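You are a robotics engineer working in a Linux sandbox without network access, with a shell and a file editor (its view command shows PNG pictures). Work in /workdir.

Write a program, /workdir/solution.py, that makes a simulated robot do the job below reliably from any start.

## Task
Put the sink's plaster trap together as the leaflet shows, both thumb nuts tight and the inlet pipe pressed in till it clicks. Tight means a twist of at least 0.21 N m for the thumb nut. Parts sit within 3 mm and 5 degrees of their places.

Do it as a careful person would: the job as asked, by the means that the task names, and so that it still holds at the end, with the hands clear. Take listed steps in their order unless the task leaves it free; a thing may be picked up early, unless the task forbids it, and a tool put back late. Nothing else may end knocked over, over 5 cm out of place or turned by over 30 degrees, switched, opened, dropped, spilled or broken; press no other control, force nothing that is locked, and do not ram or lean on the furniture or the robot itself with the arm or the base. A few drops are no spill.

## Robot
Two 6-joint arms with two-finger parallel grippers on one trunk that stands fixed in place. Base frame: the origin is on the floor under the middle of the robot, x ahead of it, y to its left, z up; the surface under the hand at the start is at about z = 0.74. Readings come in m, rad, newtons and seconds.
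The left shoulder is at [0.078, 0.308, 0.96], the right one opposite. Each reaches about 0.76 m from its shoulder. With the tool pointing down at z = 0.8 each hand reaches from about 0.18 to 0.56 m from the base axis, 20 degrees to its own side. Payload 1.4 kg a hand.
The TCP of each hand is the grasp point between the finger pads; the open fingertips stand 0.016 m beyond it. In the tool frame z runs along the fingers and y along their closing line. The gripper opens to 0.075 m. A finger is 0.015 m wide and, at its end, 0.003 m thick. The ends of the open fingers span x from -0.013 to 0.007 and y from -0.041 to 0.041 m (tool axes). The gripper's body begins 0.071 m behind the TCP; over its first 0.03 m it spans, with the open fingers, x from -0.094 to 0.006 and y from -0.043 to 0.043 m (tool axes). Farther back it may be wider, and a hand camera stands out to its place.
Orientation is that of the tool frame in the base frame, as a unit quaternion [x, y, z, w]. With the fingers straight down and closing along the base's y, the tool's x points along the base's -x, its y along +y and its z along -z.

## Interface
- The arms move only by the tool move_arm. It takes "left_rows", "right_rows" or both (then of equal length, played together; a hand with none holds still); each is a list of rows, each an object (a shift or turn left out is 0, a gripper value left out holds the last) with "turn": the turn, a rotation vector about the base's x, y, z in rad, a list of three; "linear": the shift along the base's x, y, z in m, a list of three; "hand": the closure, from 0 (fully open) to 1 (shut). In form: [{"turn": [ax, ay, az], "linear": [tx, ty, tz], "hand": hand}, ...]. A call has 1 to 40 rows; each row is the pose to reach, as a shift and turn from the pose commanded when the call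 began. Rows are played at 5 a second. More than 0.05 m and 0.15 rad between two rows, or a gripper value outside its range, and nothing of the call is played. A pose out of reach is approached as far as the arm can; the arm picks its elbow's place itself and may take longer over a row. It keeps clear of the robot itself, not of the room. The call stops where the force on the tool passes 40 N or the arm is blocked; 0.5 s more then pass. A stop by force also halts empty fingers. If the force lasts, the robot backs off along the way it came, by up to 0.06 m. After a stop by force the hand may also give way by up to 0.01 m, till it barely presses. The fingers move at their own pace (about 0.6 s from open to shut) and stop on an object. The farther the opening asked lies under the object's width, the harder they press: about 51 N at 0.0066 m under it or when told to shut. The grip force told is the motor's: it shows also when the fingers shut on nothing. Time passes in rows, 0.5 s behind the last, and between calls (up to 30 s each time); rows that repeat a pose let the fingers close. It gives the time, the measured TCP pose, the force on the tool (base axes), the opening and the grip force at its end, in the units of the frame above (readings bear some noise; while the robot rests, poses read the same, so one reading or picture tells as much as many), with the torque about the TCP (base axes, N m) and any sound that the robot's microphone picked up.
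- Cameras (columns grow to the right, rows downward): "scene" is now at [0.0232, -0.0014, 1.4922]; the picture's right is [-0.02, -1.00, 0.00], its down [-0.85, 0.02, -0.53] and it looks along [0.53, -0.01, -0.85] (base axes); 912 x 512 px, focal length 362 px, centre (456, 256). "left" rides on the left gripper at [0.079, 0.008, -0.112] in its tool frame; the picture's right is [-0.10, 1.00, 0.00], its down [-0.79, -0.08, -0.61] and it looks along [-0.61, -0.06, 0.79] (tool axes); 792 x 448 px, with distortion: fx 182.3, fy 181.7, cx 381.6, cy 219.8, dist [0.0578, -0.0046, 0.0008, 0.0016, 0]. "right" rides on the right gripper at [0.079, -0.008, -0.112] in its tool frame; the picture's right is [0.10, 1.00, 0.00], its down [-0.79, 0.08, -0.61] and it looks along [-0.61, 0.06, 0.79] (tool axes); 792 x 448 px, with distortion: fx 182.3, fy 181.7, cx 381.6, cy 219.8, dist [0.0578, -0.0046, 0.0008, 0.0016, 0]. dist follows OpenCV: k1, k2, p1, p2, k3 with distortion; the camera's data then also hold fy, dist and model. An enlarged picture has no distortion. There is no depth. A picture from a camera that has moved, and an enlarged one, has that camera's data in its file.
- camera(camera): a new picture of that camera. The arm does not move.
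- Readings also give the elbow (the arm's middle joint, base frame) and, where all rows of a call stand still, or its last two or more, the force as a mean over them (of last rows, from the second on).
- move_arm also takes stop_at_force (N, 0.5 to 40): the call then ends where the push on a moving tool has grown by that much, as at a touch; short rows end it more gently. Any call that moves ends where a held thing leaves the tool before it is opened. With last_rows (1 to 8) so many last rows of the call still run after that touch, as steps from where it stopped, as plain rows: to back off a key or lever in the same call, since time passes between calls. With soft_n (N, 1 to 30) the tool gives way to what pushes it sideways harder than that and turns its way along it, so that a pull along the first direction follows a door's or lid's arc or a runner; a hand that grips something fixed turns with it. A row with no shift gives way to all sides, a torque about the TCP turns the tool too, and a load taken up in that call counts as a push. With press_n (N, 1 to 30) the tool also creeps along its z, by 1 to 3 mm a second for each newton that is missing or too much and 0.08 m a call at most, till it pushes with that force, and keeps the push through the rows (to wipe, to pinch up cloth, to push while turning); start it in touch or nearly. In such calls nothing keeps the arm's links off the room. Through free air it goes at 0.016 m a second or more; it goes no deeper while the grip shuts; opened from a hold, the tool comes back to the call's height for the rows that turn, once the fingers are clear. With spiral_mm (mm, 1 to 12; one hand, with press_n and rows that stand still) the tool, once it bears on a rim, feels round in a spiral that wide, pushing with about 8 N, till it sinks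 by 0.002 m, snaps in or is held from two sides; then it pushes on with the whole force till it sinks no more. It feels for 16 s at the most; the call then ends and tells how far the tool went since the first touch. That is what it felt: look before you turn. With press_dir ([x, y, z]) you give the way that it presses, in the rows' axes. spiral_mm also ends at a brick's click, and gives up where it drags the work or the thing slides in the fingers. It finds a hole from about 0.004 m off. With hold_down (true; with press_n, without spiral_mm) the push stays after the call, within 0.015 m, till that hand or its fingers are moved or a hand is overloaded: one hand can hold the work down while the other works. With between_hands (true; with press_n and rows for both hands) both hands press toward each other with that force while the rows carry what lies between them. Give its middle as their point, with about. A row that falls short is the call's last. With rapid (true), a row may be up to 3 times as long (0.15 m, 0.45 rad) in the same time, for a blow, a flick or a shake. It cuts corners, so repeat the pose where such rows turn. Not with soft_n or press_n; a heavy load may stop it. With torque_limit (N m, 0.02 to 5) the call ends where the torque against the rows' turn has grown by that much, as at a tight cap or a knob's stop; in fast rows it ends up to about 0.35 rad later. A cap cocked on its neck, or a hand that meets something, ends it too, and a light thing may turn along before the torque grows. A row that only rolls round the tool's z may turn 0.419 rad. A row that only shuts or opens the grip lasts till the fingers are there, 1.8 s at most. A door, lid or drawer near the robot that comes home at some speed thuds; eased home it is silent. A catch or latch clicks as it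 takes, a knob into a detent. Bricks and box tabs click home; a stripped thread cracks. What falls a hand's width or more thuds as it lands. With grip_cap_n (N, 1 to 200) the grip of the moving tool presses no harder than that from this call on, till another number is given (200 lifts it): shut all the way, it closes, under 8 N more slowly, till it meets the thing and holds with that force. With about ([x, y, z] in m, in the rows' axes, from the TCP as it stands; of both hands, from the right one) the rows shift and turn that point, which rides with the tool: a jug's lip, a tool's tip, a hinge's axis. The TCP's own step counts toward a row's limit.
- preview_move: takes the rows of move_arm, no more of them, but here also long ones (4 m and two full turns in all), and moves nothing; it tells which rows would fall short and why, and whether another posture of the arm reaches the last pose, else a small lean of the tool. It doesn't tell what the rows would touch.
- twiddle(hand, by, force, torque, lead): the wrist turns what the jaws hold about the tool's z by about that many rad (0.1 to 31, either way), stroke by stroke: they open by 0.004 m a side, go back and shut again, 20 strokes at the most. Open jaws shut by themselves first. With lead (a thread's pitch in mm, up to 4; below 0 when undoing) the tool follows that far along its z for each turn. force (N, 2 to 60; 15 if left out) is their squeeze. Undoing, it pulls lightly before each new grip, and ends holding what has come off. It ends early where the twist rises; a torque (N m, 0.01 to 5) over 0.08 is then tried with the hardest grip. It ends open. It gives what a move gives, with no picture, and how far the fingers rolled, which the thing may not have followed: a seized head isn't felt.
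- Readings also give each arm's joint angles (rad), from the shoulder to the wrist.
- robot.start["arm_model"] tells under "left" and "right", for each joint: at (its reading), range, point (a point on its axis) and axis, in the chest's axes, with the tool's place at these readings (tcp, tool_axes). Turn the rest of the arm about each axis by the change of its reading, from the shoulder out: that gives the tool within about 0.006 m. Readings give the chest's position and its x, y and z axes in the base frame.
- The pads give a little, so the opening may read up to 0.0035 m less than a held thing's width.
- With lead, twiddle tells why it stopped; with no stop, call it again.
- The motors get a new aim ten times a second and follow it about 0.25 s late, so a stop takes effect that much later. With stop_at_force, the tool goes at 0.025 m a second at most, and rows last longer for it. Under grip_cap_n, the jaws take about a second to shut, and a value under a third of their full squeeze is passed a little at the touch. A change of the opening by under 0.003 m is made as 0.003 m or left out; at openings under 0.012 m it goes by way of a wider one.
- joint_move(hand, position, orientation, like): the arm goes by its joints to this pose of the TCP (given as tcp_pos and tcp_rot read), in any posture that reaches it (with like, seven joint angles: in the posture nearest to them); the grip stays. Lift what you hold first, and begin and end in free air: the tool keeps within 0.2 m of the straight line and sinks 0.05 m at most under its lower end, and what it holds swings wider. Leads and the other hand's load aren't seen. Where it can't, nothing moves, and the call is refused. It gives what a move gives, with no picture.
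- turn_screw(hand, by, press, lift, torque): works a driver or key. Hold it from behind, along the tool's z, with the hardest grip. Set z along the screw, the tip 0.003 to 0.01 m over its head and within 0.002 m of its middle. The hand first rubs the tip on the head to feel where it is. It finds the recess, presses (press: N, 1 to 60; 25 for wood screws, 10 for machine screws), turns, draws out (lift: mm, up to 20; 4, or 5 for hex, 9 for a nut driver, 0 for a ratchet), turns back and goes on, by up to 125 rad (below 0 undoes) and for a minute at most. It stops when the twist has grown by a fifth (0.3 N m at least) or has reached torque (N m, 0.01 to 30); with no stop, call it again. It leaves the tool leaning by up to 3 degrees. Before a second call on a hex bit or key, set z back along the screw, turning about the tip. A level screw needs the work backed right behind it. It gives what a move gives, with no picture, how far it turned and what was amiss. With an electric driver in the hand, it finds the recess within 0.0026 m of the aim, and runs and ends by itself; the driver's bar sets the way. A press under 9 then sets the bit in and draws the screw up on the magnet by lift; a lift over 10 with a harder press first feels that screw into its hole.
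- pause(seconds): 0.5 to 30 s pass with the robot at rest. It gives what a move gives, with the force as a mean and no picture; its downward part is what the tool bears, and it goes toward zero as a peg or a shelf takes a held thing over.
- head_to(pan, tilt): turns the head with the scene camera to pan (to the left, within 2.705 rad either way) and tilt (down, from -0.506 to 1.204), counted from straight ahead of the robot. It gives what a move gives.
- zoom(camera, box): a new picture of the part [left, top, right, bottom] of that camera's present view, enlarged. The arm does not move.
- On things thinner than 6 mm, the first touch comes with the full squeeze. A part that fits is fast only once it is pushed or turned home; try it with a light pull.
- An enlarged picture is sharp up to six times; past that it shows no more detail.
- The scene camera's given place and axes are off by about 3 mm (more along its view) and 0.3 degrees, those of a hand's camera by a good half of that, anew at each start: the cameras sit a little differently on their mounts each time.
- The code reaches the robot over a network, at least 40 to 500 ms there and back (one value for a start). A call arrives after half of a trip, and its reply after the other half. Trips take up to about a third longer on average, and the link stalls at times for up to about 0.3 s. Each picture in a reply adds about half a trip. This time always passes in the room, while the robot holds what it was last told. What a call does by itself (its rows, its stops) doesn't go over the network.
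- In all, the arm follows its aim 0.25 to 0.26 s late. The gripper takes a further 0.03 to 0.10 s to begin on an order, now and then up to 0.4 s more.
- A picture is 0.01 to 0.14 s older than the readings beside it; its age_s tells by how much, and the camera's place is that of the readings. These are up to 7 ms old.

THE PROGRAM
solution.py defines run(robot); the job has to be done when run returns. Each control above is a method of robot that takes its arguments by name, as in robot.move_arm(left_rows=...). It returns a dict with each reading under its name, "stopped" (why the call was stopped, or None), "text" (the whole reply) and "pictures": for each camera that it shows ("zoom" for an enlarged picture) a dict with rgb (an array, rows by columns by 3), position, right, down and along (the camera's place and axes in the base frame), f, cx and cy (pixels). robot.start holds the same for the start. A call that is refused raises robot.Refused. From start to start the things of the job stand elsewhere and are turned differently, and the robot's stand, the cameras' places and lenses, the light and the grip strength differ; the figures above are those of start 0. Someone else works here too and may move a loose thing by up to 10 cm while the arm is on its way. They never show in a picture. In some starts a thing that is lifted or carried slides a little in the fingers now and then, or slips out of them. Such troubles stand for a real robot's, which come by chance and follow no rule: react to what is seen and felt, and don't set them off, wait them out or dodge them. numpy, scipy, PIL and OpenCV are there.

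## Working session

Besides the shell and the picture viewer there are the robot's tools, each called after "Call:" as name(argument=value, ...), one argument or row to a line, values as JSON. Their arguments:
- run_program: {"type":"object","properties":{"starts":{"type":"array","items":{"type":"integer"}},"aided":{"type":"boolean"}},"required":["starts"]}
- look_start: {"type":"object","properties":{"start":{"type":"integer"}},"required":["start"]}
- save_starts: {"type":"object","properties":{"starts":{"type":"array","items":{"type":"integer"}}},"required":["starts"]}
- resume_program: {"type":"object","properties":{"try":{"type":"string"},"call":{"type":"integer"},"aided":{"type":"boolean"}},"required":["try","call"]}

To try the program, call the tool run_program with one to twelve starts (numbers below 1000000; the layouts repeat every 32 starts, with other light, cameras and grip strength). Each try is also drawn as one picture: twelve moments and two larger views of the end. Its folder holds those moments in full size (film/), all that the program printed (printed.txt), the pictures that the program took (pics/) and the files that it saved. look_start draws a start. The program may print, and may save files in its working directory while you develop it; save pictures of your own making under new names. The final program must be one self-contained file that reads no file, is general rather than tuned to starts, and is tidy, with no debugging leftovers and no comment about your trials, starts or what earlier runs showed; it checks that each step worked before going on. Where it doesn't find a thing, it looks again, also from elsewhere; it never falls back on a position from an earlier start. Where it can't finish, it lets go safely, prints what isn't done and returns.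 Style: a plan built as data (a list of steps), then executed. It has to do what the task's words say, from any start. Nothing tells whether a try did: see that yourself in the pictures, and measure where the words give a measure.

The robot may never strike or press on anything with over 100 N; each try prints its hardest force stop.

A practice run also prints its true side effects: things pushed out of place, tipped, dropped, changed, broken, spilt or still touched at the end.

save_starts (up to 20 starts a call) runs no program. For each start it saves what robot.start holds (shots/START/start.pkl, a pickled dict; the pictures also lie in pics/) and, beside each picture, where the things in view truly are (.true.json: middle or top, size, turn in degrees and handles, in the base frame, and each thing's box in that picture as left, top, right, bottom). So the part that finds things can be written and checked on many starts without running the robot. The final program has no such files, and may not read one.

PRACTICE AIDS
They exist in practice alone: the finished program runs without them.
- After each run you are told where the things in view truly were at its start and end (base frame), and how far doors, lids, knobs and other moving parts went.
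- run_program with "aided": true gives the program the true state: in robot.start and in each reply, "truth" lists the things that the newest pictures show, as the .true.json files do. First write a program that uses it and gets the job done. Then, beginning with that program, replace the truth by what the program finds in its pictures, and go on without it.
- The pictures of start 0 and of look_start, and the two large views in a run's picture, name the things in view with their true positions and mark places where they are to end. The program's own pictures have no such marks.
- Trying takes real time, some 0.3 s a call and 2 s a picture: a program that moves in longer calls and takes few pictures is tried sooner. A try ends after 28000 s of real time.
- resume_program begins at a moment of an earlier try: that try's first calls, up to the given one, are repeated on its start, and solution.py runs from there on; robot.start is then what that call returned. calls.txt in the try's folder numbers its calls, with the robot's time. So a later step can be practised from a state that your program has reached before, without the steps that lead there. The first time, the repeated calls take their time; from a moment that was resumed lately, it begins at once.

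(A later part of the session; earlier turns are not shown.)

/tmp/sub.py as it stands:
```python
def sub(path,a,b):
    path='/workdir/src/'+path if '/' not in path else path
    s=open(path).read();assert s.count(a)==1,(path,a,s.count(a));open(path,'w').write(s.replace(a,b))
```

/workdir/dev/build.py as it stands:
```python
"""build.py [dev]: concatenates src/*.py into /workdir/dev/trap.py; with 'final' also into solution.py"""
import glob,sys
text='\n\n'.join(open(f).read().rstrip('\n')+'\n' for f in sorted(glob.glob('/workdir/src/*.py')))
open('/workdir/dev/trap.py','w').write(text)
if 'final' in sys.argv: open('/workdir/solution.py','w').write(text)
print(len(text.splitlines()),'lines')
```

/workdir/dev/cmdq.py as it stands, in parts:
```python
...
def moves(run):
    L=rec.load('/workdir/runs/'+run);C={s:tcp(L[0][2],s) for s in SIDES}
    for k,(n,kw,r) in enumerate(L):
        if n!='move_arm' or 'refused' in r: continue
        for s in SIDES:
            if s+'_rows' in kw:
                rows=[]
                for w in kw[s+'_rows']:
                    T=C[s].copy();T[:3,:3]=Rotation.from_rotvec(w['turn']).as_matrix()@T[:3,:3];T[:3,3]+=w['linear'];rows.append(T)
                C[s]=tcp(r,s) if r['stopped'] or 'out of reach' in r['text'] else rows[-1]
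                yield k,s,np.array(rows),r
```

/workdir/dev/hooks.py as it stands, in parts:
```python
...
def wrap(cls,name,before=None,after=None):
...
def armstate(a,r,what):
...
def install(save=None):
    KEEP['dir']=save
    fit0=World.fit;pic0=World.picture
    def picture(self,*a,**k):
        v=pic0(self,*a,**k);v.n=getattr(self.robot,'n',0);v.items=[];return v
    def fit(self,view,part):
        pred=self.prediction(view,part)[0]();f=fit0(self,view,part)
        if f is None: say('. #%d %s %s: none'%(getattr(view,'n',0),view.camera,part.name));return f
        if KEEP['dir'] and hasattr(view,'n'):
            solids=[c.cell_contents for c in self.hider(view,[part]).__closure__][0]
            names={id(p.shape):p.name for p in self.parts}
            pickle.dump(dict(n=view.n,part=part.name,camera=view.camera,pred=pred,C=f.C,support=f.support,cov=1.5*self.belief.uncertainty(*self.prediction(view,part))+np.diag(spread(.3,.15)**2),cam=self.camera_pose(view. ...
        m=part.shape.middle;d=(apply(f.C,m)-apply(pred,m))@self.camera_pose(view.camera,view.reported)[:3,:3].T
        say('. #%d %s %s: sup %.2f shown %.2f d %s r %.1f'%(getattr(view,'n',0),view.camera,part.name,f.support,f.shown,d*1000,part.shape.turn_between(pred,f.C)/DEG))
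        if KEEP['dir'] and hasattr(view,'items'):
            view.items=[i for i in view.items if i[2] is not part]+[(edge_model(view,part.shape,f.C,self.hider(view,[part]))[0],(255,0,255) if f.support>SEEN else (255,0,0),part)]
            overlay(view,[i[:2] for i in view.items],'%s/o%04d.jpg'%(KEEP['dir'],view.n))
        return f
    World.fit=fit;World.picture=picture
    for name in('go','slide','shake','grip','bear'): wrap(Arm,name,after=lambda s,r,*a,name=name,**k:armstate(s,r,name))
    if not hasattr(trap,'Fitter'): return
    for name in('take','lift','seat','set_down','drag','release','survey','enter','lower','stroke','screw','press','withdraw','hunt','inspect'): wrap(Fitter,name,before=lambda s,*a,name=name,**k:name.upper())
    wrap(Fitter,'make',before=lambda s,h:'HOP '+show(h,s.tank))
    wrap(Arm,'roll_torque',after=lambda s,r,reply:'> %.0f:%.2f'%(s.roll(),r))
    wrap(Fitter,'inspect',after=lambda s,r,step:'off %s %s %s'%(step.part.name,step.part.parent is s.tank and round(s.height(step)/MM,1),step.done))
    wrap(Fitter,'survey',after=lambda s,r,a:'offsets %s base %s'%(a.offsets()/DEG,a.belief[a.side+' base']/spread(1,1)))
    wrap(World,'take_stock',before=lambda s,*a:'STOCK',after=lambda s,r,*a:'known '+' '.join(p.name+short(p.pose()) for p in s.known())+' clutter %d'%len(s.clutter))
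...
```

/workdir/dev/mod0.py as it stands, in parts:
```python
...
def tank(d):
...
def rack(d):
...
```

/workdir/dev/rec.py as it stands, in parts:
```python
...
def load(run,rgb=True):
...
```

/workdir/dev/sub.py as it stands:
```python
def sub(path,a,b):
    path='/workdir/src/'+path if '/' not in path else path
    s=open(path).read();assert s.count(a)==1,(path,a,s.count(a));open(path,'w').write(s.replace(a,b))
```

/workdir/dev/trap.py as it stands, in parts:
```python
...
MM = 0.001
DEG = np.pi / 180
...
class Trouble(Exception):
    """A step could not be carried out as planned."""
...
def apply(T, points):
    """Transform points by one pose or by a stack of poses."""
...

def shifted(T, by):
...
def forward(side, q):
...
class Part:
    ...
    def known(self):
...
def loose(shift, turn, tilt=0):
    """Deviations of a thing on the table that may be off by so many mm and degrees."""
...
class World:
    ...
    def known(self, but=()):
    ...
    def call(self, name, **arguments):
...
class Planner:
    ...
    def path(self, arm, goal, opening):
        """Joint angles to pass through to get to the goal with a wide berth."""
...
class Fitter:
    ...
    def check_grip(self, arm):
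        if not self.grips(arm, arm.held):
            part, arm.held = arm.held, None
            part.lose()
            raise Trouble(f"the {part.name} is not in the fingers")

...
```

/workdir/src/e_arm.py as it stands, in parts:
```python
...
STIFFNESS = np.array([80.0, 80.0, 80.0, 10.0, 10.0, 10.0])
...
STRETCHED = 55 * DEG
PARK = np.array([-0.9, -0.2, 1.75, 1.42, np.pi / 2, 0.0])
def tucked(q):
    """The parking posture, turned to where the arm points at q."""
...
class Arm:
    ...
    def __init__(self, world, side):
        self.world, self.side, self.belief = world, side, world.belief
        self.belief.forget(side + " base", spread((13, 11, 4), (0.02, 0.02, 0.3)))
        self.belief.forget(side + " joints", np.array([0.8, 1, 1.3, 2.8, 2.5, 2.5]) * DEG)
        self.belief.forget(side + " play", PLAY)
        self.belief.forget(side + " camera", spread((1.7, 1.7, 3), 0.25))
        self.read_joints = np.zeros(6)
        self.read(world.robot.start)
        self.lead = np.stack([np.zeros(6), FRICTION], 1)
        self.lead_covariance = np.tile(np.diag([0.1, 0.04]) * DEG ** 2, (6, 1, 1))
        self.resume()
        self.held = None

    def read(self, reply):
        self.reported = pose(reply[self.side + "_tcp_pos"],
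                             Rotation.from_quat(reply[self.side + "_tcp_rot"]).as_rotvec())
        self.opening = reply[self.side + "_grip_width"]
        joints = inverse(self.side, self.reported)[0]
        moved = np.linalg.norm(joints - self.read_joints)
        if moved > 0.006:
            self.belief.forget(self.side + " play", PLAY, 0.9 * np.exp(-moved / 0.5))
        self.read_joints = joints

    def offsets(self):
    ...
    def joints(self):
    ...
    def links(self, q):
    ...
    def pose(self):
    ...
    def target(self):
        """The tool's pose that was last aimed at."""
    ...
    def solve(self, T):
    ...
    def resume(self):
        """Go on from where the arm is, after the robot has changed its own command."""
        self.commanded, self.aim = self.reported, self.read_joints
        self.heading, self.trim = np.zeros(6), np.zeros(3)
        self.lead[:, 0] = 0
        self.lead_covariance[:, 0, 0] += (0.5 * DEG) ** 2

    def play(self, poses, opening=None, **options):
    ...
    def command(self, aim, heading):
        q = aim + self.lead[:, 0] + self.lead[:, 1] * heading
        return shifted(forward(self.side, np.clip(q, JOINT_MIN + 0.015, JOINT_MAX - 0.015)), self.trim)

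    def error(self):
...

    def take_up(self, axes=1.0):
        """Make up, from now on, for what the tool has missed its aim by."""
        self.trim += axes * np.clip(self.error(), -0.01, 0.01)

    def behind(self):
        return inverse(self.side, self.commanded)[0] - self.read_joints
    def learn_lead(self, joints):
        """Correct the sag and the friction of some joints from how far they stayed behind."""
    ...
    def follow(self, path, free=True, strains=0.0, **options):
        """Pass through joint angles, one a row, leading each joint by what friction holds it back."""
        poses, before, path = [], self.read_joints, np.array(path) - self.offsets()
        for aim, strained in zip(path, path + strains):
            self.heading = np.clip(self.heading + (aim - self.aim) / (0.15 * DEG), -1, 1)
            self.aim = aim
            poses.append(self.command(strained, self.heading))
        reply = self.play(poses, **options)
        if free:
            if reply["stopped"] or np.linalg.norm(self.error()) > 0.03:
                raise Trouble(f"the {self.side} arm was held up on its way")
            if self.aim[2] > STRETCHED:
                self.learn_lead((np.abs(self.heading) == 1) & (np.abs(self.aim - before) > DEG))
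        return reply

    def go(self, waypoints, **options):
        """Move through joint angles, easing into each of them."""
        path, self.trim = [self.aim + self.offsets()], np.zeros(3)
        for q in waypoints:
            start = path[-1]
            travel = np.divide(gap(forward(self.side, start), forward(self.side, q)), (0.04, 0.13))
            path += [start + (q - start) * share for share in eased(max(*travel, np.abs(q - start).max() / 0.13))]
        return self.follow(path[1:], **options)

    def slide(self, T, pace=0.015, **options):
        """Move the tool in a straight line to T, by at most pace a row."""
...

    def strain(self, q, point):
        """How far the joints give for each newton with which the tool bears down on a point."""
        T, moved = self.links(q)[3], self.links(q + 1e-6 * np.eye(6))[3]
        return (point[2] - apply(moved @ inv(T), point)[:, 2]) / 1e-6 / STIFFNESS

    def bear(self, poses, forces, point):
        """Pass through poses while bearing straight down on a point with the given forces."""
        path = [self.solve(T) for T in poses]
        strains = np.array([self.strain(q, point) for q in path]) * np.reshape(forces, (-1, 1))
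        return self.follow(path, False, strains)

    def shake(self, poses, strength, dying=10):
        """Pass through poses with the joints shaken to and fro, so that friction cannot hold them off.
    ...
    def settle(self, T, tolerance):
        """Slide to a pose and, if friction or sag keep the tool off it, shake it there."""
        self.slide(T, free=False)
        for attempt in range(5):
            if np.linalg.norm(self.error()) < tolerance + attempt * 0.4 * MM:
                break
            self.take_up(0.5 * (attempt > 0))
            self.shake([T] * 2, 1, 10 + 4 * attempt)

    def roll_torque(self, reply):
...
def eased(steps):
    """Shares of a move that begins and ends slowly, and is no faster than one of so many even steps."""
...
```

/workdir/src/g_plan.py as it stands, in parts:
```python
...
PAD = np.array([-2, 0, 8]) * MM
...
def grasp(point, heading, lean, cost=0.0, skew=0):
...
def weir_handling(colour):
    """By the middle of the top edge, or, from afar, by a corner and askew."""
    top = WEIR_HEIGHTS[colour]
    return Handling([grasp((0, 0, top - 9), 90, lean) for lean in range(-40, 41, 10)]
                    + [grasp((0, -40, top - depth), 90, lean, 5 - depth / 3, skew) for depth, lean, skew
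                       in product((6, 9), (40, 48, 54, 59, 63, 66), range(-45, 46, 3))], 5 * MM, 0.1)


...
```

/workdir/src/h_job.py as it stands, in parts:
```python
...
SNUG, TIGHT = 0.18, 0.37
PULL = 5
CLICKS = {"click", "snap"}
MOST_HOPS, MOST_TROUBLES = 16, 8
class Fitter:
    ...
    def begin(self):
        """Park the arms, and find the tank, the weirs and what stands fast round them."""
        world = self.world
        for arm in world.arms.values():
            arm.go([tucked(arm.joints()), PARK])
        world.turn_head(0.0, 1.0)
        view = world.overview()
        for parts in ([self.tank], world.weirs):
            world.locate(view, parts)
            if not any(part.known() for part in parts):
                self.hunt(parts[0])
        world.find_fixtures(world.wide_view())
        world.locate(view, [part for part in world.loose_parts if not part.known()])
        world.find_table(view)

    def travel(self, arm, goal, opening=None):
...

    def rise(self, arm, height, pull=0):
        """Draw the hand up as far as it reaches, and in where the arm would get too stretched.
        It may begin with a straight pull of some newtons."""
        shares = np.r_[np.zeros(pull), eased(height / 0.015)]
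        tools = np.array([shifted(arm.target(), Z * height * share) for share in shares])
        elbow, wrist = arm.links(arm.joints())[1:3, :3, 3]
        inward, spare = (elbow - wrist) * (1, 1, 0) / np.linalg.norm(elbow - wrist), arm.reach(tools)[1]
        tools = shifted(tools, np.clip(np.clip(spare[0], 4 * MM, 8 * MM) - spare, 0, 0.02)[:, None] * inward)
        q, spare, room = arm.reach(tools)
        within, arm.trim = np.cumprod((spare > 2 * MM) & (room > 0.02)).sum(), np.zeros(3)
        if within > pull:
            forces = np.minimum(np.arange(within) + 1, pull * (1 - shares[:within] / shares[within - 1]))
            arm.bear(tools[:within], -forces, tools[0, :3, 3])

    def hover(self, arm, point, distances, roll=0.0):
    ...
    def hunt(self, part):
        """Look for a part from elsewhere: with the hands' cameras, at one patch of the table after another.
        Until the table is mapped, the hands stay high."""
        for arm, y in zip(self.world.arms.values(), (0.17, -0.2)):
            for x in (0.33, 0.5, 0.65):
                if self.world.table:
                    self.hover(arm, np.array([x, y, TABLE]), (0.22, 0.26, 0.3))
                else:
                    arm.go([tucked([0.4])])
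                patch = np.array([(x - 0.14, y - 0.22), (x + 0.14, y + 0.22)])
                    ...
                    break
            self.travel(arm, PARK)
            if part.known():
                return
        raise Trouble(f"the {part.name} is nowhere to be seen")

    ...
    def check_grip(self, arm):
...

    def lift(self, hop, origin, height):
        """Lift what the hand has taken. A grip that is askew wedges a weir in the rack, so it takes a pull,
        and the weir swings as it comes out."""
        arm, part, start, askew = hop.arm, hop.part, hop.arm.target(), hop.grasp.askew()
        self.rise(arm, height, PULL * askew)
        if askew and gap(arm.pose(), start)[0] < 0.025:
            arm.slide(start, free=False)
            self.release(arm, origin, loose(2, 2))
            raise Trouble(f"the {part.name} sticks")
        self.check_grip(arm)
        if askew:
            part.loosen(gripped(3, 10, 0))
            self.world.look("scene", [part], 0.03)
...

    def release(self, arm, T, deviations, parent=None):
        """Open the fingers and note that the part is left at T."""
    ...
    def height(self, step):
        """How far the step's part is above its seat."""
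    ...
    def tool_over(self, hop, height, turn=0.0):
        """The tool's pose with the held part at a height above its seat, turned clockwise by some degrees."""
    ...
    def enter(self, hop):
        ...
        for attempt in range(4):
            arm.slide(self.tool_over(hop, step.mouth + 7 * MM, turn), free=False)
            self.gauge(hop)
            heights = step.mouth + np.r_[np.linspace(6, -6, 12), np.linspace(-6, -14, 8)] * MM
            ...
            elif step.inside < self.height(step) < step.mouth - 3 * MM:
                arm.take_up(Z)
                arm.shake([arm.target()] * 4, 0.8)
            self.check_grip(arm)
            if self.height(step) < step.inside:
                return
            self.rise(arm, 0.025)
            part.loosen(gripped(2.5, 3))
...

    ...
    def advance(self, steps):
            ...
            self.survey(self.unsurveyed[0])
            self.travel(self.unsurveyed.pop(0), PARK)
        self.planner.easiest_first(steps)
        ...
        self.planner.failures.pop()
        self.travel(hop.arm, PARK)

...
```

```bash
cd /workdir; cat src/c_vision.py
```

```text
# ---------------------------------------------------------------- pictures

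DIRECTIONS = 8
COLOURS = ("dark", "pale", "red", "green", "blue", "yellow")


def ramp(value, low, high):
    return np.clip((value - low) / (high - low), 0, 1)


def edge_strength(slope, brightness):
    """How surely a slope of brightness per pixel is an edge, from 0 to 1."""
    contrast = (slope / (0.012 * brightness + 1.2)) ** 2
    return contrast / (contrast + 2) * (contrast > 0.5)


def widen(image, radius, rows=True):
    size = 2 * int(round(radius)) + 1
    kernel = cv2.getStructuringElement(cv2.MORPH_ELLIPSE, (size, size)) if rows else np.ones((1, size))
    return cv2.blur(cv2.dilate(image, kernel), kernel.shape[::-1])


class View:
    """One picture without distortion, with the pose that its camera reported."""

    def __init__(self, camera, picture):
        self.camera = camera
        self.reported = from_axes(*(picture[key] for key in ("right", "down", "along", "position")))
        self.focal = picture["f"]
        self.centre = np.array([picture["cx"], picture["cy"]]) - 0.5
        self.rgb = cv2.GaussianBlur(np.asarray(picture["rgb"], np.float32), (0, 0), 0.8)
        self.size = np.array(self.rgb.shape[1::-1])

    def pixels(self, C, points):
        """Where points show that are given in a frame with the pose C before the camera."""
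        p = apply(C, points)
        return p[..., :2] / np.maximum(p[..., 2:], 0.01) * self.focal + self.centre

    def shows(self, pixels, margin=4):
        return ((pixels > margin) & (pixels < self.size - 1 - margin)).all(-1)

    def outline(self, shape, C, step):
        """Visible edge points of a shape, fewer where an edge is foreshortened, with their pixels and
        the edges' normals in the picture."""
        points, directions = shape.edges(inv(C)[:3, 3], step)
        pixels = self.pixels(C, points)
        along = self.pixels(C, points + directions * 1e-4) - pixels
        length = np.linalg.norm(along, axis=1) + 1e-12
        share = np.minimum(length / (0.6 * np.percentile(length, 90)), 1)
        kept = np.diff(np.floor(np.cumsum(share)), prepend=0) > 0
        return points[kept], pixels[kept], along[kept, ::-1] * (-1, 1) / length[kept, None]

    def edges_across(self, pixels, normals, reach):
        """Offsets and strengths of the edges on a line across each of the pixels."""
        steps = np.arange(-reach - 2, reach + 3)
        line = pixels[:, None] + normals[:, None] * steps[:, None]
        profile = 0
        for aside in (-2, 0, 2):
            spots = (line + normals[:, None, ::-1] * (-aside, aside)).astype(np.float32)
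            profile += cv2.remap(self.rgb, spots, None, cv2.INTER_LINEAR,
                                 borderMode=cv2.BORDER_REPLICATE) / 3
        change = profile[:, 2:] - profile[:, :-2]
        slope = np.sqrt(np.einsum("ijk,ijk->ij", change, change) / 12)
        before, here, after = slope[:, :-2], slope[:, 1:-1], slope[:, 2:]
        peak = (here >= before) & (here > after)
        offsets = steps[2:-2] + peak * 0.5 * (before - after) / np.minimum(before - 2 * here + after, -1e-6)
        return offsets, (peak * edge_strength(here, profile[:, 2:-2, 1])).astype(np.float32)

    def balanced(self):
        """The picture relative to the colour of the table, which is its commonest light one."""
        sample = self.rgb[::8, ::8].reshape(-1, 3)
        order = np.argsort(sample.min(1))
        return self.rgb / np.median(sample[order[len(order) * 6 // 10:len(order) * 9 // 10]], 0)

    def colours(self):
        """How well each pixel belongs to each of the colour classes."""
        r, g, b = self.balanced().transpose(2, 0, 1)
        light = (r + g + b) / 3 + 0.05
        return np.array([1 - ramp(light, 0.55, 0.9), ramp(light, 0.4, 0.7),
                         ramp((r - np.maximum(g, b)) / light, 0.25, 0.6),
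                         ramp((g - np.maximum(r, b)) / light, 0.1, 0.3),
                         ramp((b - np.maximum(r, g)) / light, 0.2, 0.5),
                         ramp((np.minimum(r, g) - b) / light, 0.35, 0.7)], np.float32)

    def slopes(self):
        """Edge strength and the direction of the edge's normal at each pixel."""
        dx, dy = (cv2.Sobel(self.rgb, cv2.CV_32F, *order, scale=1 / 8) for order in ((1, 0), (0, 1)))
        xx, yy, xy = (np.einsum("ijk,ijk->ij", a, b) / 3 for a, b in ((dx, dx), (dy, dy), (dx, dy)))
        return edge_strength(np.sqrt(xx + yy), self.rgb[..., 1]), np.arctan2(2 * xy, xx - yy) / 2


# ---------------------------------------------------------------- fitting a shape to a picture

@dataclass
class Fit:
    """A pose before the camera, what the edges tell about it, and how well they bear it out."""
    C: np.ndarray
    information: np.ndarray
    pull: np.ndarray
    support: float
    shown: float


def edge_model(view, shape, C, hidden):
    """The edge points in view, and how their pixels move across the edges with a twist of C."""
    points, pixels, normals = view.outline(shape, C, shape.step)
    p = apply(C, points)
    keep = view.shows(pixels) & (p[:, 2] > 0.03) & ~hidden(p)
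    points, pixels, normals, p = points[keep], pixels[keep], normals[keep], p[keep]
    scale = view.focal / p[:, 2:]
    across = scale * np.c_[normals, -(normals * p[:, :2]).sum(1) / p[:, 2]] @ C[:3, :3]
    blur = np.hypot(0.7, 0.25 * MM * scale)
    return pixels, normals, np.c_[across, np.cross(points, across)], blur, keep.mean()


def best_twist(view, pixels, normals, jacobian, blur, root):
    """Annealed random search for the twist, of covariance root @ root.T, that meets most edges."""
    rng = np.random.default_rng(0)
    some = rng.permutation(len(pixels))[:220]
    moves = (jacobian[some] @ root).astype(np.float32)
    spread = np.linalg.norm(moves, axis=1).mean()
    reach = int(min(170, 3 * spread + 5))
    strengths = view.edges_across(pixels[some], normals[some], reach)[1]
    starts = np.arange(len(some)) * (2 * reach + 1)
    guesses = np.vstack([np.zeros(6), rng.normal(size=(int(min(4000, 300 * spread)), 6))])
    finest = max(blur.mean(), 1)
    width = max(spread / 5, finest)
    while True:
        spots = np.clip(guesses.astype(np.float32) @ moves.T + (reach + 0.5), 0, 2 * reach).astype(np.int32)
        met = widen(strengths, width, rows=False).ravel()[spots + starts].mean(1)
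        best = guesses[np.argsort(0.006 * (guesses ** 2).sum(1) - met)[:50]]
        if width <= finest:
            return root @ best[0]
        width = max(width / 1.5, finest)
        scatter = np.linalg.cholesky(inv(moves.T @ moves / len(some) / width ** 2 + np.eye(6)))
        guesses = np.vstack([best, np.repeat(best, 30, 0) + rng.normal(size=(1500, 6)) @ scatter.T * 0.7])


def fit_edges(view, shape, expected, covariance, hidden):
    """Fit a shape that is expected at a pose before the camera; None where too little shows."""
    root = np.linalg.cholesky(covariance + 1e-12 * np.eye(6))
    prior, C = inv(root @ root.T), expected
    for share in (1.0, 0.25, 0, 0):
        pixels, normals, jacobian, blur, shown = edge_model(view, shape, C, hidden)
        if len(pixels) < 20:
            return None
        if share:
            C = C @ twist(best_twist(view, pixels, normals, jacobian, blur, root * share))
            continue
        offsets, strengths = view.edges_across(pixels, normals, int(6 * blur.mean() + 6))
        x, away, rows = np.zeros(6), untwist(inv(expected) @ C), np.arange(len(pixels))
        for slack in (2.0, 1.5, 1.2, 1.0, 1.0):
            weights = strengths * np.exp(-0.5 * ((offsets - (jacobian @ x)[:, None]) / (slack * blur)) ** 2)
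            nearest = weights.argmax(1)
            weight, offset = weights[rows, nearest], offsets[rows, nearest]
            trust = weight / (0.6 * blur[:, 0]) ** 2 * min(1, 20 / (weight.sum() + 1e-9))
            information = (jacobian.T * trust) @ jacobian
            x = np.linalg.solve(information + 0.4 * prior, (jacobian.T * trust) @ offset - 0.4 * prior @ away)
        C = C @ twist(x)
    chance = (strengths.mean(1) * 2.5 * blur[:, 0]).mean()
    pull = (jacobian.T * trust) @ (offset - jacobian @ x)
    return Fit(C, information, pull, weight.mean() - 0.5 * chance, shown)


# ---------------------------------------------------------------- searching the table

class Search:
    """Looks for shapes on the table by sliding their colours and edges over one picture."""

    PAD = 160

    def __init__(self, view, camera_pose, region, cell=3 * MM):
        self.view, self.C, self.region, self.cell = view, inv(camera_pose), region, cell
        middle = np.append(np.mean(region, 0), TABLE)
        radius = max(1, 0.7 * cell * view.focal / apply(self.C, middle)[2])
        strength, normal = view.slopes()
        layers = [widen(strength * np.cos(normal - k * np.pi / DIRECTIONS) ** 8, radius)
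                  for k in range(DIRECTIONS)]
        layers = list(layers - 0.7 * np.mean(layers, 0)) + [widen(c, radius / 2) for c in view.colours()]
        self.layers = np.pad(np.array(layers, np.float32), ((0, 0), (self.PAD,) * 2, (self.PAD,) * 2))

    def index(self, pixels, layer=0):
        column, row = np.rint(pixels).astype(np.int32).T
        return (layer * self.layers.shape[1] + row) * self.layers.shape[2] + column

    def score(self, cells, template):
        return self.layers.take(cells[:, None] + template, mode="clip").mean(1)

    def candidates(self, shape, rests, count, tile=0.09):
        """The likeliest poses, best first; rests are the poses it can have at the table's origin."""
        grid = np.arange(-tile / 2, tile / 2, self.cell)
        shifts = np.array(list(product(grid, grid, [0])))
        corners = [np.arange(low + tile / 2, high + tile / 2, tile) for low, high in zip(*self.region)]
        found = []
        for x, y in product(*corners):
            middle = apply(rests[0], shape.middle) * Z + (x, y, TABLE)
            pixels = self.view.pixels(self.C, middle + shifts)
            shown = np.flatnonzero(self.view.shows(pixels))
            cells, anchor = self.index(pixels[shown] + self.PAD), self.view.pixels(self.C, middle)
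            for T in shifted(rests, (x, y, TABLE)) if len(shown) else ():
                tint = np.min([self.score(cells, self.index(
                    self.view.pixels(self.C @ T, points) - anchor, DIRECTIONS + COLOURS.index(colour)))
                    for colour, points in shape.marks.items()], 0)
                likely = np.flatnonzero(tint > 0.55)
                if len(likely):
                    _, pixels, normals = self.view.outline(shape, self.C @ T, 2.5 * shape.step)
                    layer = np.rint(np.arctan2(*normals.T[::-1]) / np.pi * DIRECTIONS).astype(int) % DIRECTIONS
                    score = np.zeros((len(grid),) * 2)
                    score.flat[shown[likely]] = self.score(cells[likely], self.index(pixels - anchor, layer)) * tint[likely]
                    peaks = np.flatnonzero((score == ndimage.maximum_filter(score, 7)) & (score > 0.12))
                    found += [(score.flat[peak], shifted(T, shifts[peak])) for peak in peaks]
        found.sort(key=lambda item: -item[0])
        chosen = []
        for score, T in found:
            if all(np.linalg.norm(apply(T, shape.middle) - apply(U, shape.middle)) > 4 * self.cell
                   or shape.turn_between(T, U) > 40 * DEG for _, U in chosen):
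                chosen.append((score, T))
            if len(chosen) == count:
                break
        return chosen
```

```bash
cd /workdir/runs; grep -l "not in the fingers" */log.txt */printed.txt 2>/dev/null | while read f; do echo "$f: $(grep -h 'TROUBLE.*not in the fingers' $f | sed 's/ *TROUBLE//; s/is not in the fingers//' | tr '\n' '|')"; done; ls 035_start33; cat 035_start33/printed.txt | head; python3 - <<'EOF'
import sys; sys.path.insert(0,'/workdir/dev')
import rec
L=rec.load('/workdir/runs/038_start43')
print([k for k in L[1][2]])
print(L[1][2]['text'][:1500])
EOF
```

```text
032_start10/log.txt:  lift the lid |
032_start2/log.txt:  lift the green weir |
032_start5/log.txt:  lift the basket |
034_start43/log.txt:  lift the yellow weir |
035_start43/log.txt:  lift the blue weir | lift the blue weir |
037_start102/log.txt:  lift the blue weir |
037_start107/log.txt:  lift the yellow weir | lift the yellow weir | lift the blue weir |
037_start130/log.txt:  lift the blue weir | lift the blue weir | lift the green weir | lift the green weir | lift the green weir | lift the green weir | lift the green weir | lift the green weir |
037_start134/log.txt:  lift the blue weir |
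037_start43/log.txt:  lift the yellow weir |
037_start75/log.txt:  lift the blue weir |
037_start98/log.txt:  lift the yellow weir |
038_start130/log.txt:  lift the yellow weir |
038_start43/log.txt:  lift the blue weir |
038_start98/log.txt:  lift the green weir |
calls.txt
ck_102.pkl
ck_122.pkl
ck_142.pkl
ck_162.pkl
ck_21.pkl
ck_338.pkl
ck_47.pkl
ck_508.pkl
ck_525.pkl
ck_541.pkl
ck_564.pkl
ck_60.pkl
ck_82.pkl
film
film.png
log.txt
ov
pics
printed.txt
rec.pkl
solution.py
['stopped', 'text', 't', 'left_tcp_pos', 'left_tcp_rot', 'left_wrist_force', 'left_torque', 'left_grip_width', 'left_grasp_force', 'left_joint angles', 'left_elbow', 'right_tcp_pos', 'right_tcp_rot', 'right_wrist_force', 'right_torque', 'right_grip_width', 'right_grasp_force', 'right_joint angles', 'right_elbow', "left joints allow a turn about the tool's z of", 'chest position', 'chest axes', 'head pan, tilt', 'truth', 'pictures']
t: 6.0
left_tcp_pos: [0.1858, 0.4591, 1.0381]
left_tcp_rot: [-0.433, 0.898, 0.037, 0.07]
left_wrist_force: [0.3, -1.7, -0.9]
left_torque: [-0.01, 0.02, 0.05]
left_grip_width: 0.075
left_grasp_force: 0.0
left_joint angles: [-0.895, -0.213, 0.0, 1.766, 1.429, 1.578, 0.002]
left_elbow: [0.0381, 0.272, 1.218]
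right_tcp_pos: [0.2629, -0.0691, 0.9852]
right_tcp_rot: [-0.003, 1.0, 0.006, 0.0]
right_wrist_force: [-0.6, 0.4, -0.2]
right_torque: [0.0, 0.0, 0.03]
right_grip_width: 0.075
right_grasp_force: 0.0
right_joint angles: [0.749, 0.246, 0.0, 1.525, 1.361, 1.562, 0.744]
right_elbow: [0.1221, -0.243, 1.2159]
left joints allow a turn about the tool's z of: [2.269, -2.269]
chest position: [0.0001, 0.0001, 0.96]
chest axes: [[1.0, 0.0, 0.0], [0.0, 1.0, 0.0], [0.0, 0.0, 1.0]]
head pan, tilt: [0.093, 1.019]
```

```bash
cd /workdir/dev; cp -r ../src /workdir/dev/src_bak_0250; python3 - <<'EOF'
from sub import sub
A='e_arm.py'
sub(A,'''        self.resume()
        self.held = None
''','''        self.resume()
        self.held, self.adrift = None, False
''')
sub(A,'''        self.opening = reply[self.side + "_grip_width"]
''','''        self.opening, self.posture = reply[self.side + "_grip_width"], list(reply[self.side + "_joint angles"])
''')
sub(A,'''        self.commanded, self.aim = self.reported, self.read_joints
        self.heading, self.trim = np.zeros(6), np.zeros(3)
        self.lead[:, 0] = 0
        self.lead_covariance[:, 0, 0] += (0.5 * DEG) ** 2
''','''        self.commanded, self.aim, self.adrift = self.reported, self.read_joints, True
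        self.heading, self.trim = np.zeros(6), np.zeros(6)

    def anchor(self):
        """Rows count from the robot's command, which is only roughly known after a stop. In free air,
        a move by the joints sets it anew."""
        if self.adrift:
            with suppress(self.world.robot.Refused):
                self.adrift = bool(self.world.call(
                    "joint_move", hand=self.side, position=self.commanded[:3, 3].tolist(), like=self.posture,
                    orientation=Rotation.from_matrix(self.commanded[:3, :3]).as_quat().tolist())["stopped"])
''')
sub(A,'''        self.lead_covariance = np.tile(np.diag([0.1, 0.04]) * DEG ** 2, (6, 1, 1))''','''        self.lead_covariance = np.tile(np.diag([0.35, 0.04]) * DEG ** 2, (6, 1, 1))''')
sub(A,'''        q = aim + self.lead[:, 0] + self.lead[:, 1] * heading
        return shifted(forward(self.side, np.clip(q, JOINT_MIN + 0.015, JOINT_MAX - 0.015)), self.trim)
''','''        q = aim + self.lead[:, 0] + self.lead[:, 1] * heading + self.trim
        return forward(self.side, np.clip(q, JOINT_MIN + 0.015, JOINT_MAX - 0.015))
''')
sub(A,'''    def take_up(self, axes=1.0):
        """Make up, from now on, for what the tool has missed its aim by."""
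        self.trim += axes * np.clip(self.error(), -0.01, 0.01)

''','')
sub(A,'''            if self.aim[2] > STRETCHED:
                self.learn_lead(''','''            if self.aim[2] > STRETCHED and not self.adrift:
                self.learn_lead(''')
sub(A,'''[self.aim + self.offsets()], np.zeros(3)''','''[self.aim + self.offsets()], np.zeros(6)''')
sub(A,'''    def strain(self, q, point):
        """How far the joints give for each newton with which the tool bears down on a point."""
        T, moved = self.links(q)[3], self.links(q + 1e-6 * np.eye(6))[3]
        return (point[2] - apply(moved @ inv(T), point)[:, 2]) / 1e-6 / STIFFNESS

    def bear(self, poses, forces, point):
        """Pass through poses while bearing straight down on a point with the given forces."""
        path = [self.solve(T) for T in poses]
        strains = np.array([self.strain(q, point) for q in path]) * np.reshape(forces, (-1, 1))
        return self.follow(path, False, strains)
''','''    def strain(self, q, point, force):
        """How far the joints give when the tool pushes on a point with a force."""
        T, moved = self.links(q)[3], self.links(q + 1e-6 * np.eye(6))[3]
        return (apply(moved @ inv(T), point) - point) @ force / 1e-6 / STIFFNESS

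    def bear(self, poses, forces, point, aside=0.0):
        """Pass through poses while bearing down on a point with the given forces, and pushing it aside."""
        path = [self.solve(T) for T in poses]
        return self.follow(path, False, np.array([self.strain(q, point, aside - Z * force) for q, force
                                                  in zip(path, np.broadcast_to(forces, len(path)))]))
''')
sub(A,'''        """Slide to a pose and, if friction or sag keep the tool off it, shake it there."""''','''        """Slide to a pose and, if friction or sag keep the tool off it, shake it there, making up for what
        it has missed by. A stretched arm swings when it is shaken, so it comes down anew instead."""''')
sub(A,'''            self.take_up(0.5 * (attempt > 0))
            self.shake([T] * 2, 1, 10 + 4 * attempt)
''','''            miss = np.clip(self.aim - self.read_joints, -DEG, DEG)
            if self.aim[2] < STRETCHED:
                self.trim += 0.7 * miss
                self.slide(shifted(T, Z * 0.015), free=False)
                self.slide(T, free=False)
            else:
                self.trim += 0.5 * miss * (attempt > 0)
                self.shake([T] * 2, 1, 10 + 4 * attempt)
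''')
J='h_job.py'
sub(J,'''PULL = 5
''','''PULLS = (0, 0, 2.5, 5, 7.5, 10, 12.5, 15, 8, 0, 0)
''')
sub(J,'''    def rise(self, arm, height, pull=0):
        """Draw the hand up as far as it reaches, and in where the arm would get too stretched.
        It may begin with a straight pull of some newtons."""
        shares = np.r_[np.zeros(pull), eased(height / 0.015)]
        tools = np.array([shifted(arm.target(), Z * height * share) for share in shares])
''','''    def park(self, arm):
        self.travel(arm, PARK)
        arm.anchor()

    def rise(self, arm, height):
        """Draw the hand up as far as it reaches, and in where the arm would get too stretched."""
        tools = np.array([shifted(arm.target(), Z * height * share) for share in eased(height / 0.015)])
''')
sub(J,'''.sum(), np.zeros(3)
        if within > pull:
            forces = np.minimum(np.arange(within) + 1, pull * (1 - shares[:within] / shares[within - 1]))
            arm.bear(tools[:within], -forces, tools[0, :3, 3])
''','''.sum(), np.zeros(6)
        if within:
            arm.follow(q[:within], free=False)
''')
sub(J,'''            self.travel(arm, PARK)
            if part.known():''','''            self.park(arm)
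            if part.known():''')
sub(J,'''                self.travel(arm, PARK)

    def review''','''                self.park(arm)

    def review''')
sub(J,'self.travel(self.unsurveyed.pop(0), PARK)','self.park(self.unsurveyed.pop(0))')
sub(J,'self.travel(hop.arm, PARK)','self.park(hop.arm)')
sub(J,'''    def lift(self, hop, origin, height):
        """Lift what the hand has taken. A grip that is askew wedges a weir in the rack, so it takes a pull,
        and the weir swings as it comes out."""
        arm, part, start, askew = hop.arm, hop.part, hop.arm.target(), hop.grasp.askew()
        self.rise(arm, height, PULL * askew)
        if askew and gap(arm.pose(), start)[0] < 0.025:
            arm.slide(start, free=False)
            self.release(arm, origin, loose(2, 2))
            raise Trouble(f"the {part.name} sticks")
        self.check_grip(arm)
        if askew:
''','''    def work_loose(self, arm, origin):
        """A grip that is askew tips a weir towards the robot and wedges it in the rack. So push it upright
        and pull harder and harder; if it does not come, let up and let go."""
        start, push = arm.target(), 2.0
        outward = origin[:3, 0] * np.sign(origin[:3, 0] @ start[:3, 2])
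        for pull in PULLS:
            moved = (arm.pose() - start)[:3, 3]
            if moved[2] > 0.022:
                arm.aim = arm.read_joints
                return
            push = np.clip(push - (moved @ outward - MM) / (2 * MM), 0, 14) * (pull > 0 or push < 8)
            tool = shifted(start, Z * moved[2])
            arm.bear([tool] * 3, -pull, apply(tool, PAD), push * outward)
        name = arm.held.name
        self.release(arm, origin, loose(2, 2))
        raise Trouble(f"the {name} sticks")

    def lift(self, hop, origin, height):
        """Lift what the hand has taken. A weir that is gripped askew swings as it comes out."""
        arm, part, top = hop.arm, hop.part, hop.arm.target()[2, 3] + height
        if hop.grasp.askew():
            self.work_loose(arm, origin)
        self.rise(arm, max(top - arm.target()[2, 3], 0))
        self.check_grip(arm)
        if hop.grasp.askew():
''')
sub(J,'''            arm.slide(self.tool_over(hop, step.mouth + 7 * MM, turn), free=False)
''','''            arm.settle(self.tool_over(hop, step.mouth + 7 * MM, turn), 6 * MM)
''')
sub(J,'''                arm.take_up(Z)
                arm.shake([arm.target()] * 4, 0.8)
            self.check_grip(arm)
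            if self.height(step) < step.inside:
                return
''','''                arm.shake([shifted(arm.target(), Z * np.clip(arm.error()[2], -0.01, 0))] * 4, 0.8)
            self.check_grip(arm)
            aside = abs((inv(self.tank.pose()) @ part.pose() - step.seat)[0, 3])
            if self.height(step) < step.inside and (aside < 6 * MM or step.fasten != "lower"):
                return
''')
sub('g_plan.py','range(-45, 46, 3)','range(-42, 43, 3)')
EOF
grep -n "def work_loose" -A22 ../src/h_job.py
```

```text
135:    def work_loose(self, arm, origin):
136-        """A grip that is askew tips a weir towards the robot and wedges it in the rack. So push it upright
137-        and pull harder and harder; if it does not come, let up and let go."""
138-        start, push = arm.target(), 2.0
139-        outward = origin[:3, 0] * np.sign(origin[:3, 0] @ start[:3, 2])
140-        for pull in PULLS:
141-            moved = (arm.pose() - start)[:3, 3]
142-            if moved[2] > 0.022:
143-                arm.aim = arm.read_joints
144-                return
145-            push = np.clip(push - (moved @ outward - MM) / (2 * MM), 0, 14) * (pull > 0 or push < 8)
146-            tool = shifted(start, Z * moved[2])
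147-            arm.bear([tool] * 3, -pull, apply(tool, PAD), push * outward)
148-        name = arm.held.name
149-        self.release(arm, origin, loose(2, 2))
150-        raise Trouble(f"the {name} sticks")
151-
152-    def lift(self, hop, origin, height):
153-        """Lift what the hand has taken. A weir that is gripped askew swings as it comes out."""
154-        arm, part, top = hop.arm, hop.part, hop.arm.target()[2, 3] + height
155-        if hop.grasp.askew():
156-            self.work_loose(arm, origin)
157-        self.rise(arm, max(top - arm.target()[2, 3], 0))
```

```bash
cd /workdir/dev; python3 - <<'EOF'
from sub import sub
A='e_arm.py';J='h_job.py'
sub(A,'''        self.held, self.adrift = None, False
''','''        self.held = None
''')
sub(A,'''q = aim + self.lead[:, 0] + self.lead[:, 1] * heading + self.trim''','''q = aim + self.lead @ (not self.adrift, 0) + self.lead[:, 1] * heading + self.trim''')
sub(A,'''self.lead @ (not self.adrift, 0)''','''self.lead[:, 0] * (not self.adrift)''')
sub(A,'''        """Go on from where the arm is, after the robot has changed its own command."""''','''        """Go on from where the arm is, at the start or after the robot has changed its own command."""''')
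sub(A,'''        """Rows count from the robot's command, which is only roughly known after a stop. In free air,
        a move by the joints sets it anew."""''','''        """Rows count from the robot's command, which is only roughly known while the arm is adrift.
        In free air, a move by the joints sets it anew."""''')
sub(J,'''            arm.go([tucked(arm.joints()), PARK])
''','''            arm.go([tucked(arm.joints()), PARK])
            arm.anchor()
''')
sub(J,'PULLS = (0, 0, 2.5, 5, 7.5, 10, 12.5, 15, 8, 0, 0)','PULLS = (0, 0, 2.5, 5, 7.5, 10, 12.5, 15, 7.5, 0)')
sub(J,'''        start, push = arm.target(), 2.0
        outward = origin[:3, 0] * np.sign(origin[:3, 0] @ start[:3, 2])
        for pull in PULLS:
            moved = (arm.pose() - start)[:3, 3]
            if moved[2] > 0.022:
                arm.aim = arm.read_joints
                return
            push = np.clip(push - (moved @ outward - MM) / (2 * MM), 0, 14) * (pull > 0 or push < 8)
            tool = shifted(start, Z * moved[2])
            arm.bear([tool] * 3, -pull, apply(tool, PAD), push * outward)
        name = arm.held.name
        self.release(arm, origin, loose(2, 2))
        raise Trouble(f"the {name} sticks")
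''','''        part, start, push = arm.held, arm.target(), 2.0
        outward = origin[:3, 0] * np.sign(origin[:3, 0] @ start[:3, 2])
        for pull in PULLS:
            moved = (arm.pose() - start)[:3, 3]
            tool, push = shifted(start, Z * moved[2]), np.clip(push + (MM - moved @ outward) / (2 * MM), 0, 14)
            arm.bear([tool] * 3, -pull, apply(tool, PAD), push * outward)
            if (arm.pose() - start)[2, 3] > 0.022:
                arm.aim = arm.read_joints
                return
        arm.slide(start, free=False)
        self.release(arm, origin, loose(2, 2))
        raise Trouble(f"the {part.name} sticks")
''')
s=open('hooks.py').read()
s=s.replace("for name in('take','lift',","for name in('take','work_loose','lift',")
s=s.replace("    wrap(Arm,'roll_torque'","    wrap(Arm,'anchor',after=lambda s,r:armstate(s,None,'anchor')+' behind %s lead %s'%(s.behind()/DEG,s.lead[:,0]/DEG))\n    wrap(Arm,'roll_torque'")
open('hooks.py','w').write(s)
EOF
python3 build.py; cat ../solution.py; python3 -c "import trap"
```

```text
2155 lines
import os;os.environ['OMP_NUM_THREADS']='1'
import sys; sys.path.insert(0,'/workdir/dev')
from trap import *
import rec,hooks,time,traceback
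def run(robot): hooks.harness(robot, upto=1)
```

```bash
cd /workdir/dev; python3 - <<'EOF'
s=open('cmdq.py').read()
s=s.replace("        if n!='move_arm'","        if n=='joint_move' and 'refused' not in r: C[kw['hand']]=pose(kw['position'],Rotation.from_quat(kw['orientation']).as_rotvec())\n        if n!='move_arm'")
open('cmdq.py','w').write(s)
EOF
```

```text
(no output)
```

Call:
run_program(
  starts=[107,102],
  aided=true,
)

```text
start 107: the program ran to its end; ended at 814 s after 318 calls; force stops 0; side effects: none; picture: runs/039_start107/film.png
truly, at the start (base frame, m): trap tank middle [0.463, -0.069, 0.792], turned -175.0 degrees; tall blue weir middle [0.7, 0.0, 0.784], turned 180.0 degrees; middle yellow weir middle [0.66, 0.0, 0.779], turned 180.0 degrees; low green weir middle [0.74, 0.0, 0.774], turned 180.0 degrees; strainer basket middle [0.343, 0.077, 0.778], turned 94.0 degrees; trap lid middle [0.727, 0.158, 0.753], turned -179.0 degrees; thumb nut middle [0.306, 0.166, 0.748], turned 8.0 degrees; thumb nut middle [0.307, -0.013, 0.748], turned -90.0 degrees; inlet pipe middle [0.444, 0.086, 0.759], turned -105.0 degrees; trap leaflet middle [0.521, -0.313, 0.873], turned -179.0 degrees
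truly, at the end (base frame, m): trap tank middle [0.371, -0.114, 0.792], turned 161.0 degrees; tall blue weir middle [0.41, -0.128, 0.782], turned 161.0 degrees; middle yellow weir middle [0.371, -0.115, 0.777], turned 161.0 degrees; low green weir middle [0.737, 0.068, 0.772], turned -178.0 degrees; strainer basket middle [0.343, 0.077, 0.778], turned 94.0 degrees; trap lid middle [0.726, 0.189, 0.753], turned -177.0 degrees; thumb nut middle [0.306, 0.166, 0.748], turned 8.0 degrees; thumb nut middle [0.307, -0.013, 0.748], turned -90.0 degrees; inlet pipe middle [0.414, 0.091, 0.76], turned 176.0 degrees; trap leaflet middle [0.521, -0.313, 0.873], turned -179.0 degrees
truly, parts that move: brown mailer right inner wall turns from 90 (shut) to 0 (open) degrees: 0 at the start, 0 to 0 on the way, 0 at the end; brown mailer right wall top turns from 90 (shut) to 0 (open) degrees: 0 at the start, 0 to 0 on the way, 0 at the end; brown mailer right outer wall turns from 90 (shut) to 0 (open) degrees: -0 at the start, -0 to -0 on the way, -0 at the end; brown mailer right back ear turns from 90 (shut) to 0 (open) degrees: 0 at the start, 0 to 0 on the way, 0 at the end; brown mailer right front ear turns from 90 (shut) to 0 (open) degrees: -0 at the start, -0 to -0 on the way, -0 at the end; brown mailer right lid wing turns from 90 (shut) to 0 (open) degrees: 0 at the start, 0 to 0 on the way, 0 at the end

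start 102: the program ran to its end; ended at 554 s after 236 calls; force stops 0; side effects: none; picture: runs/039_start102/film.png
truly, at the start (base frame, m): trap tank middle [0.494, -0.082, 0.792], turned 180.0 degrees; tall blue weir middle [0.7, 0.0, 0.784], turned 180.0 degrees; middle yellow weir middle [0.66, 0.0, 0.779], turned 180.0 degrees; low green weir middle [0.74, 0.0, 0.774], turned 180.0 degrees; strainer basket middle [0.315, -0.09, 0.778], turned 122.0 degrees; trap lid middle [0.517, 0.121, 0.753], turned 173.0 degrees; thumb nut middle [0.371, 0.137, 0.748], turned 17.0 degrees; thumb nut middle [0.239, 0.135, 0.748], turned -99.0 degrees; inlet pipe middle [0.293, 0.078, 0.759], turned 94.0 degrees; trap leaflet middle [0.579, -0.307, 0.873], turned 179.0 degrees
truly, at the end (base frame, m): trap tank middle [0.352, -0.075, 0.792], turned -150.0 degrees; tall blue weir middle [0.388, -0.054, 0.782], turned -149.0 degrees; middle yellow weir middle [0.352, -0.076, 0.777], turned -150.0 degrees; low green weir middle [0.317, -0.096, 0.772], turned -149.0 degrees; strainer basket middle [0.261, -0.213, 0.778], turned 105.0 degrees; trap lid middle [0.517, 0.121, 0.753], turned 173.0 degrees; thumb nut middle [0.371, 0.137, 0.748], turned 17.0 degrees; thumb nut middle [0.239, 0.135, 0.748], turned -99.0 degrees; inlet pipe middle [0.293, 0.078, 0.759], turned 94.0 degrees
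truly, parts that move: brown mailer right inner wall turns from 90 (shut) to 0 (open) degrees: 0 at the start, 0 to 0 on the way, 0 at the end; brown mailer right outer wall turns from 90 (shut) to 0 (open) degrees: -0 at the start, -0 to -0 on the way, -0 at the end; brown mailer right back ear turns from 90 (shut) to 0 (open) degrees: 0 at the start, 0 to 0 on the way, 0 at the end; brown mailer right front ear turns from 90 (shut) to 0 (open) degrees: -0 at the start, -0 to -0 on the way, -0 at the end; brown mailer right lid wing turns from 90 (shut) to 0 (open) degrees: 0 at the start, 0 to 0 on the way, 0 at the end; brown mailer right wall top turns from 90 (shut) to 0 (open) degrees: 0 at the start, 0 to 0 on the way, 0 at the end
```

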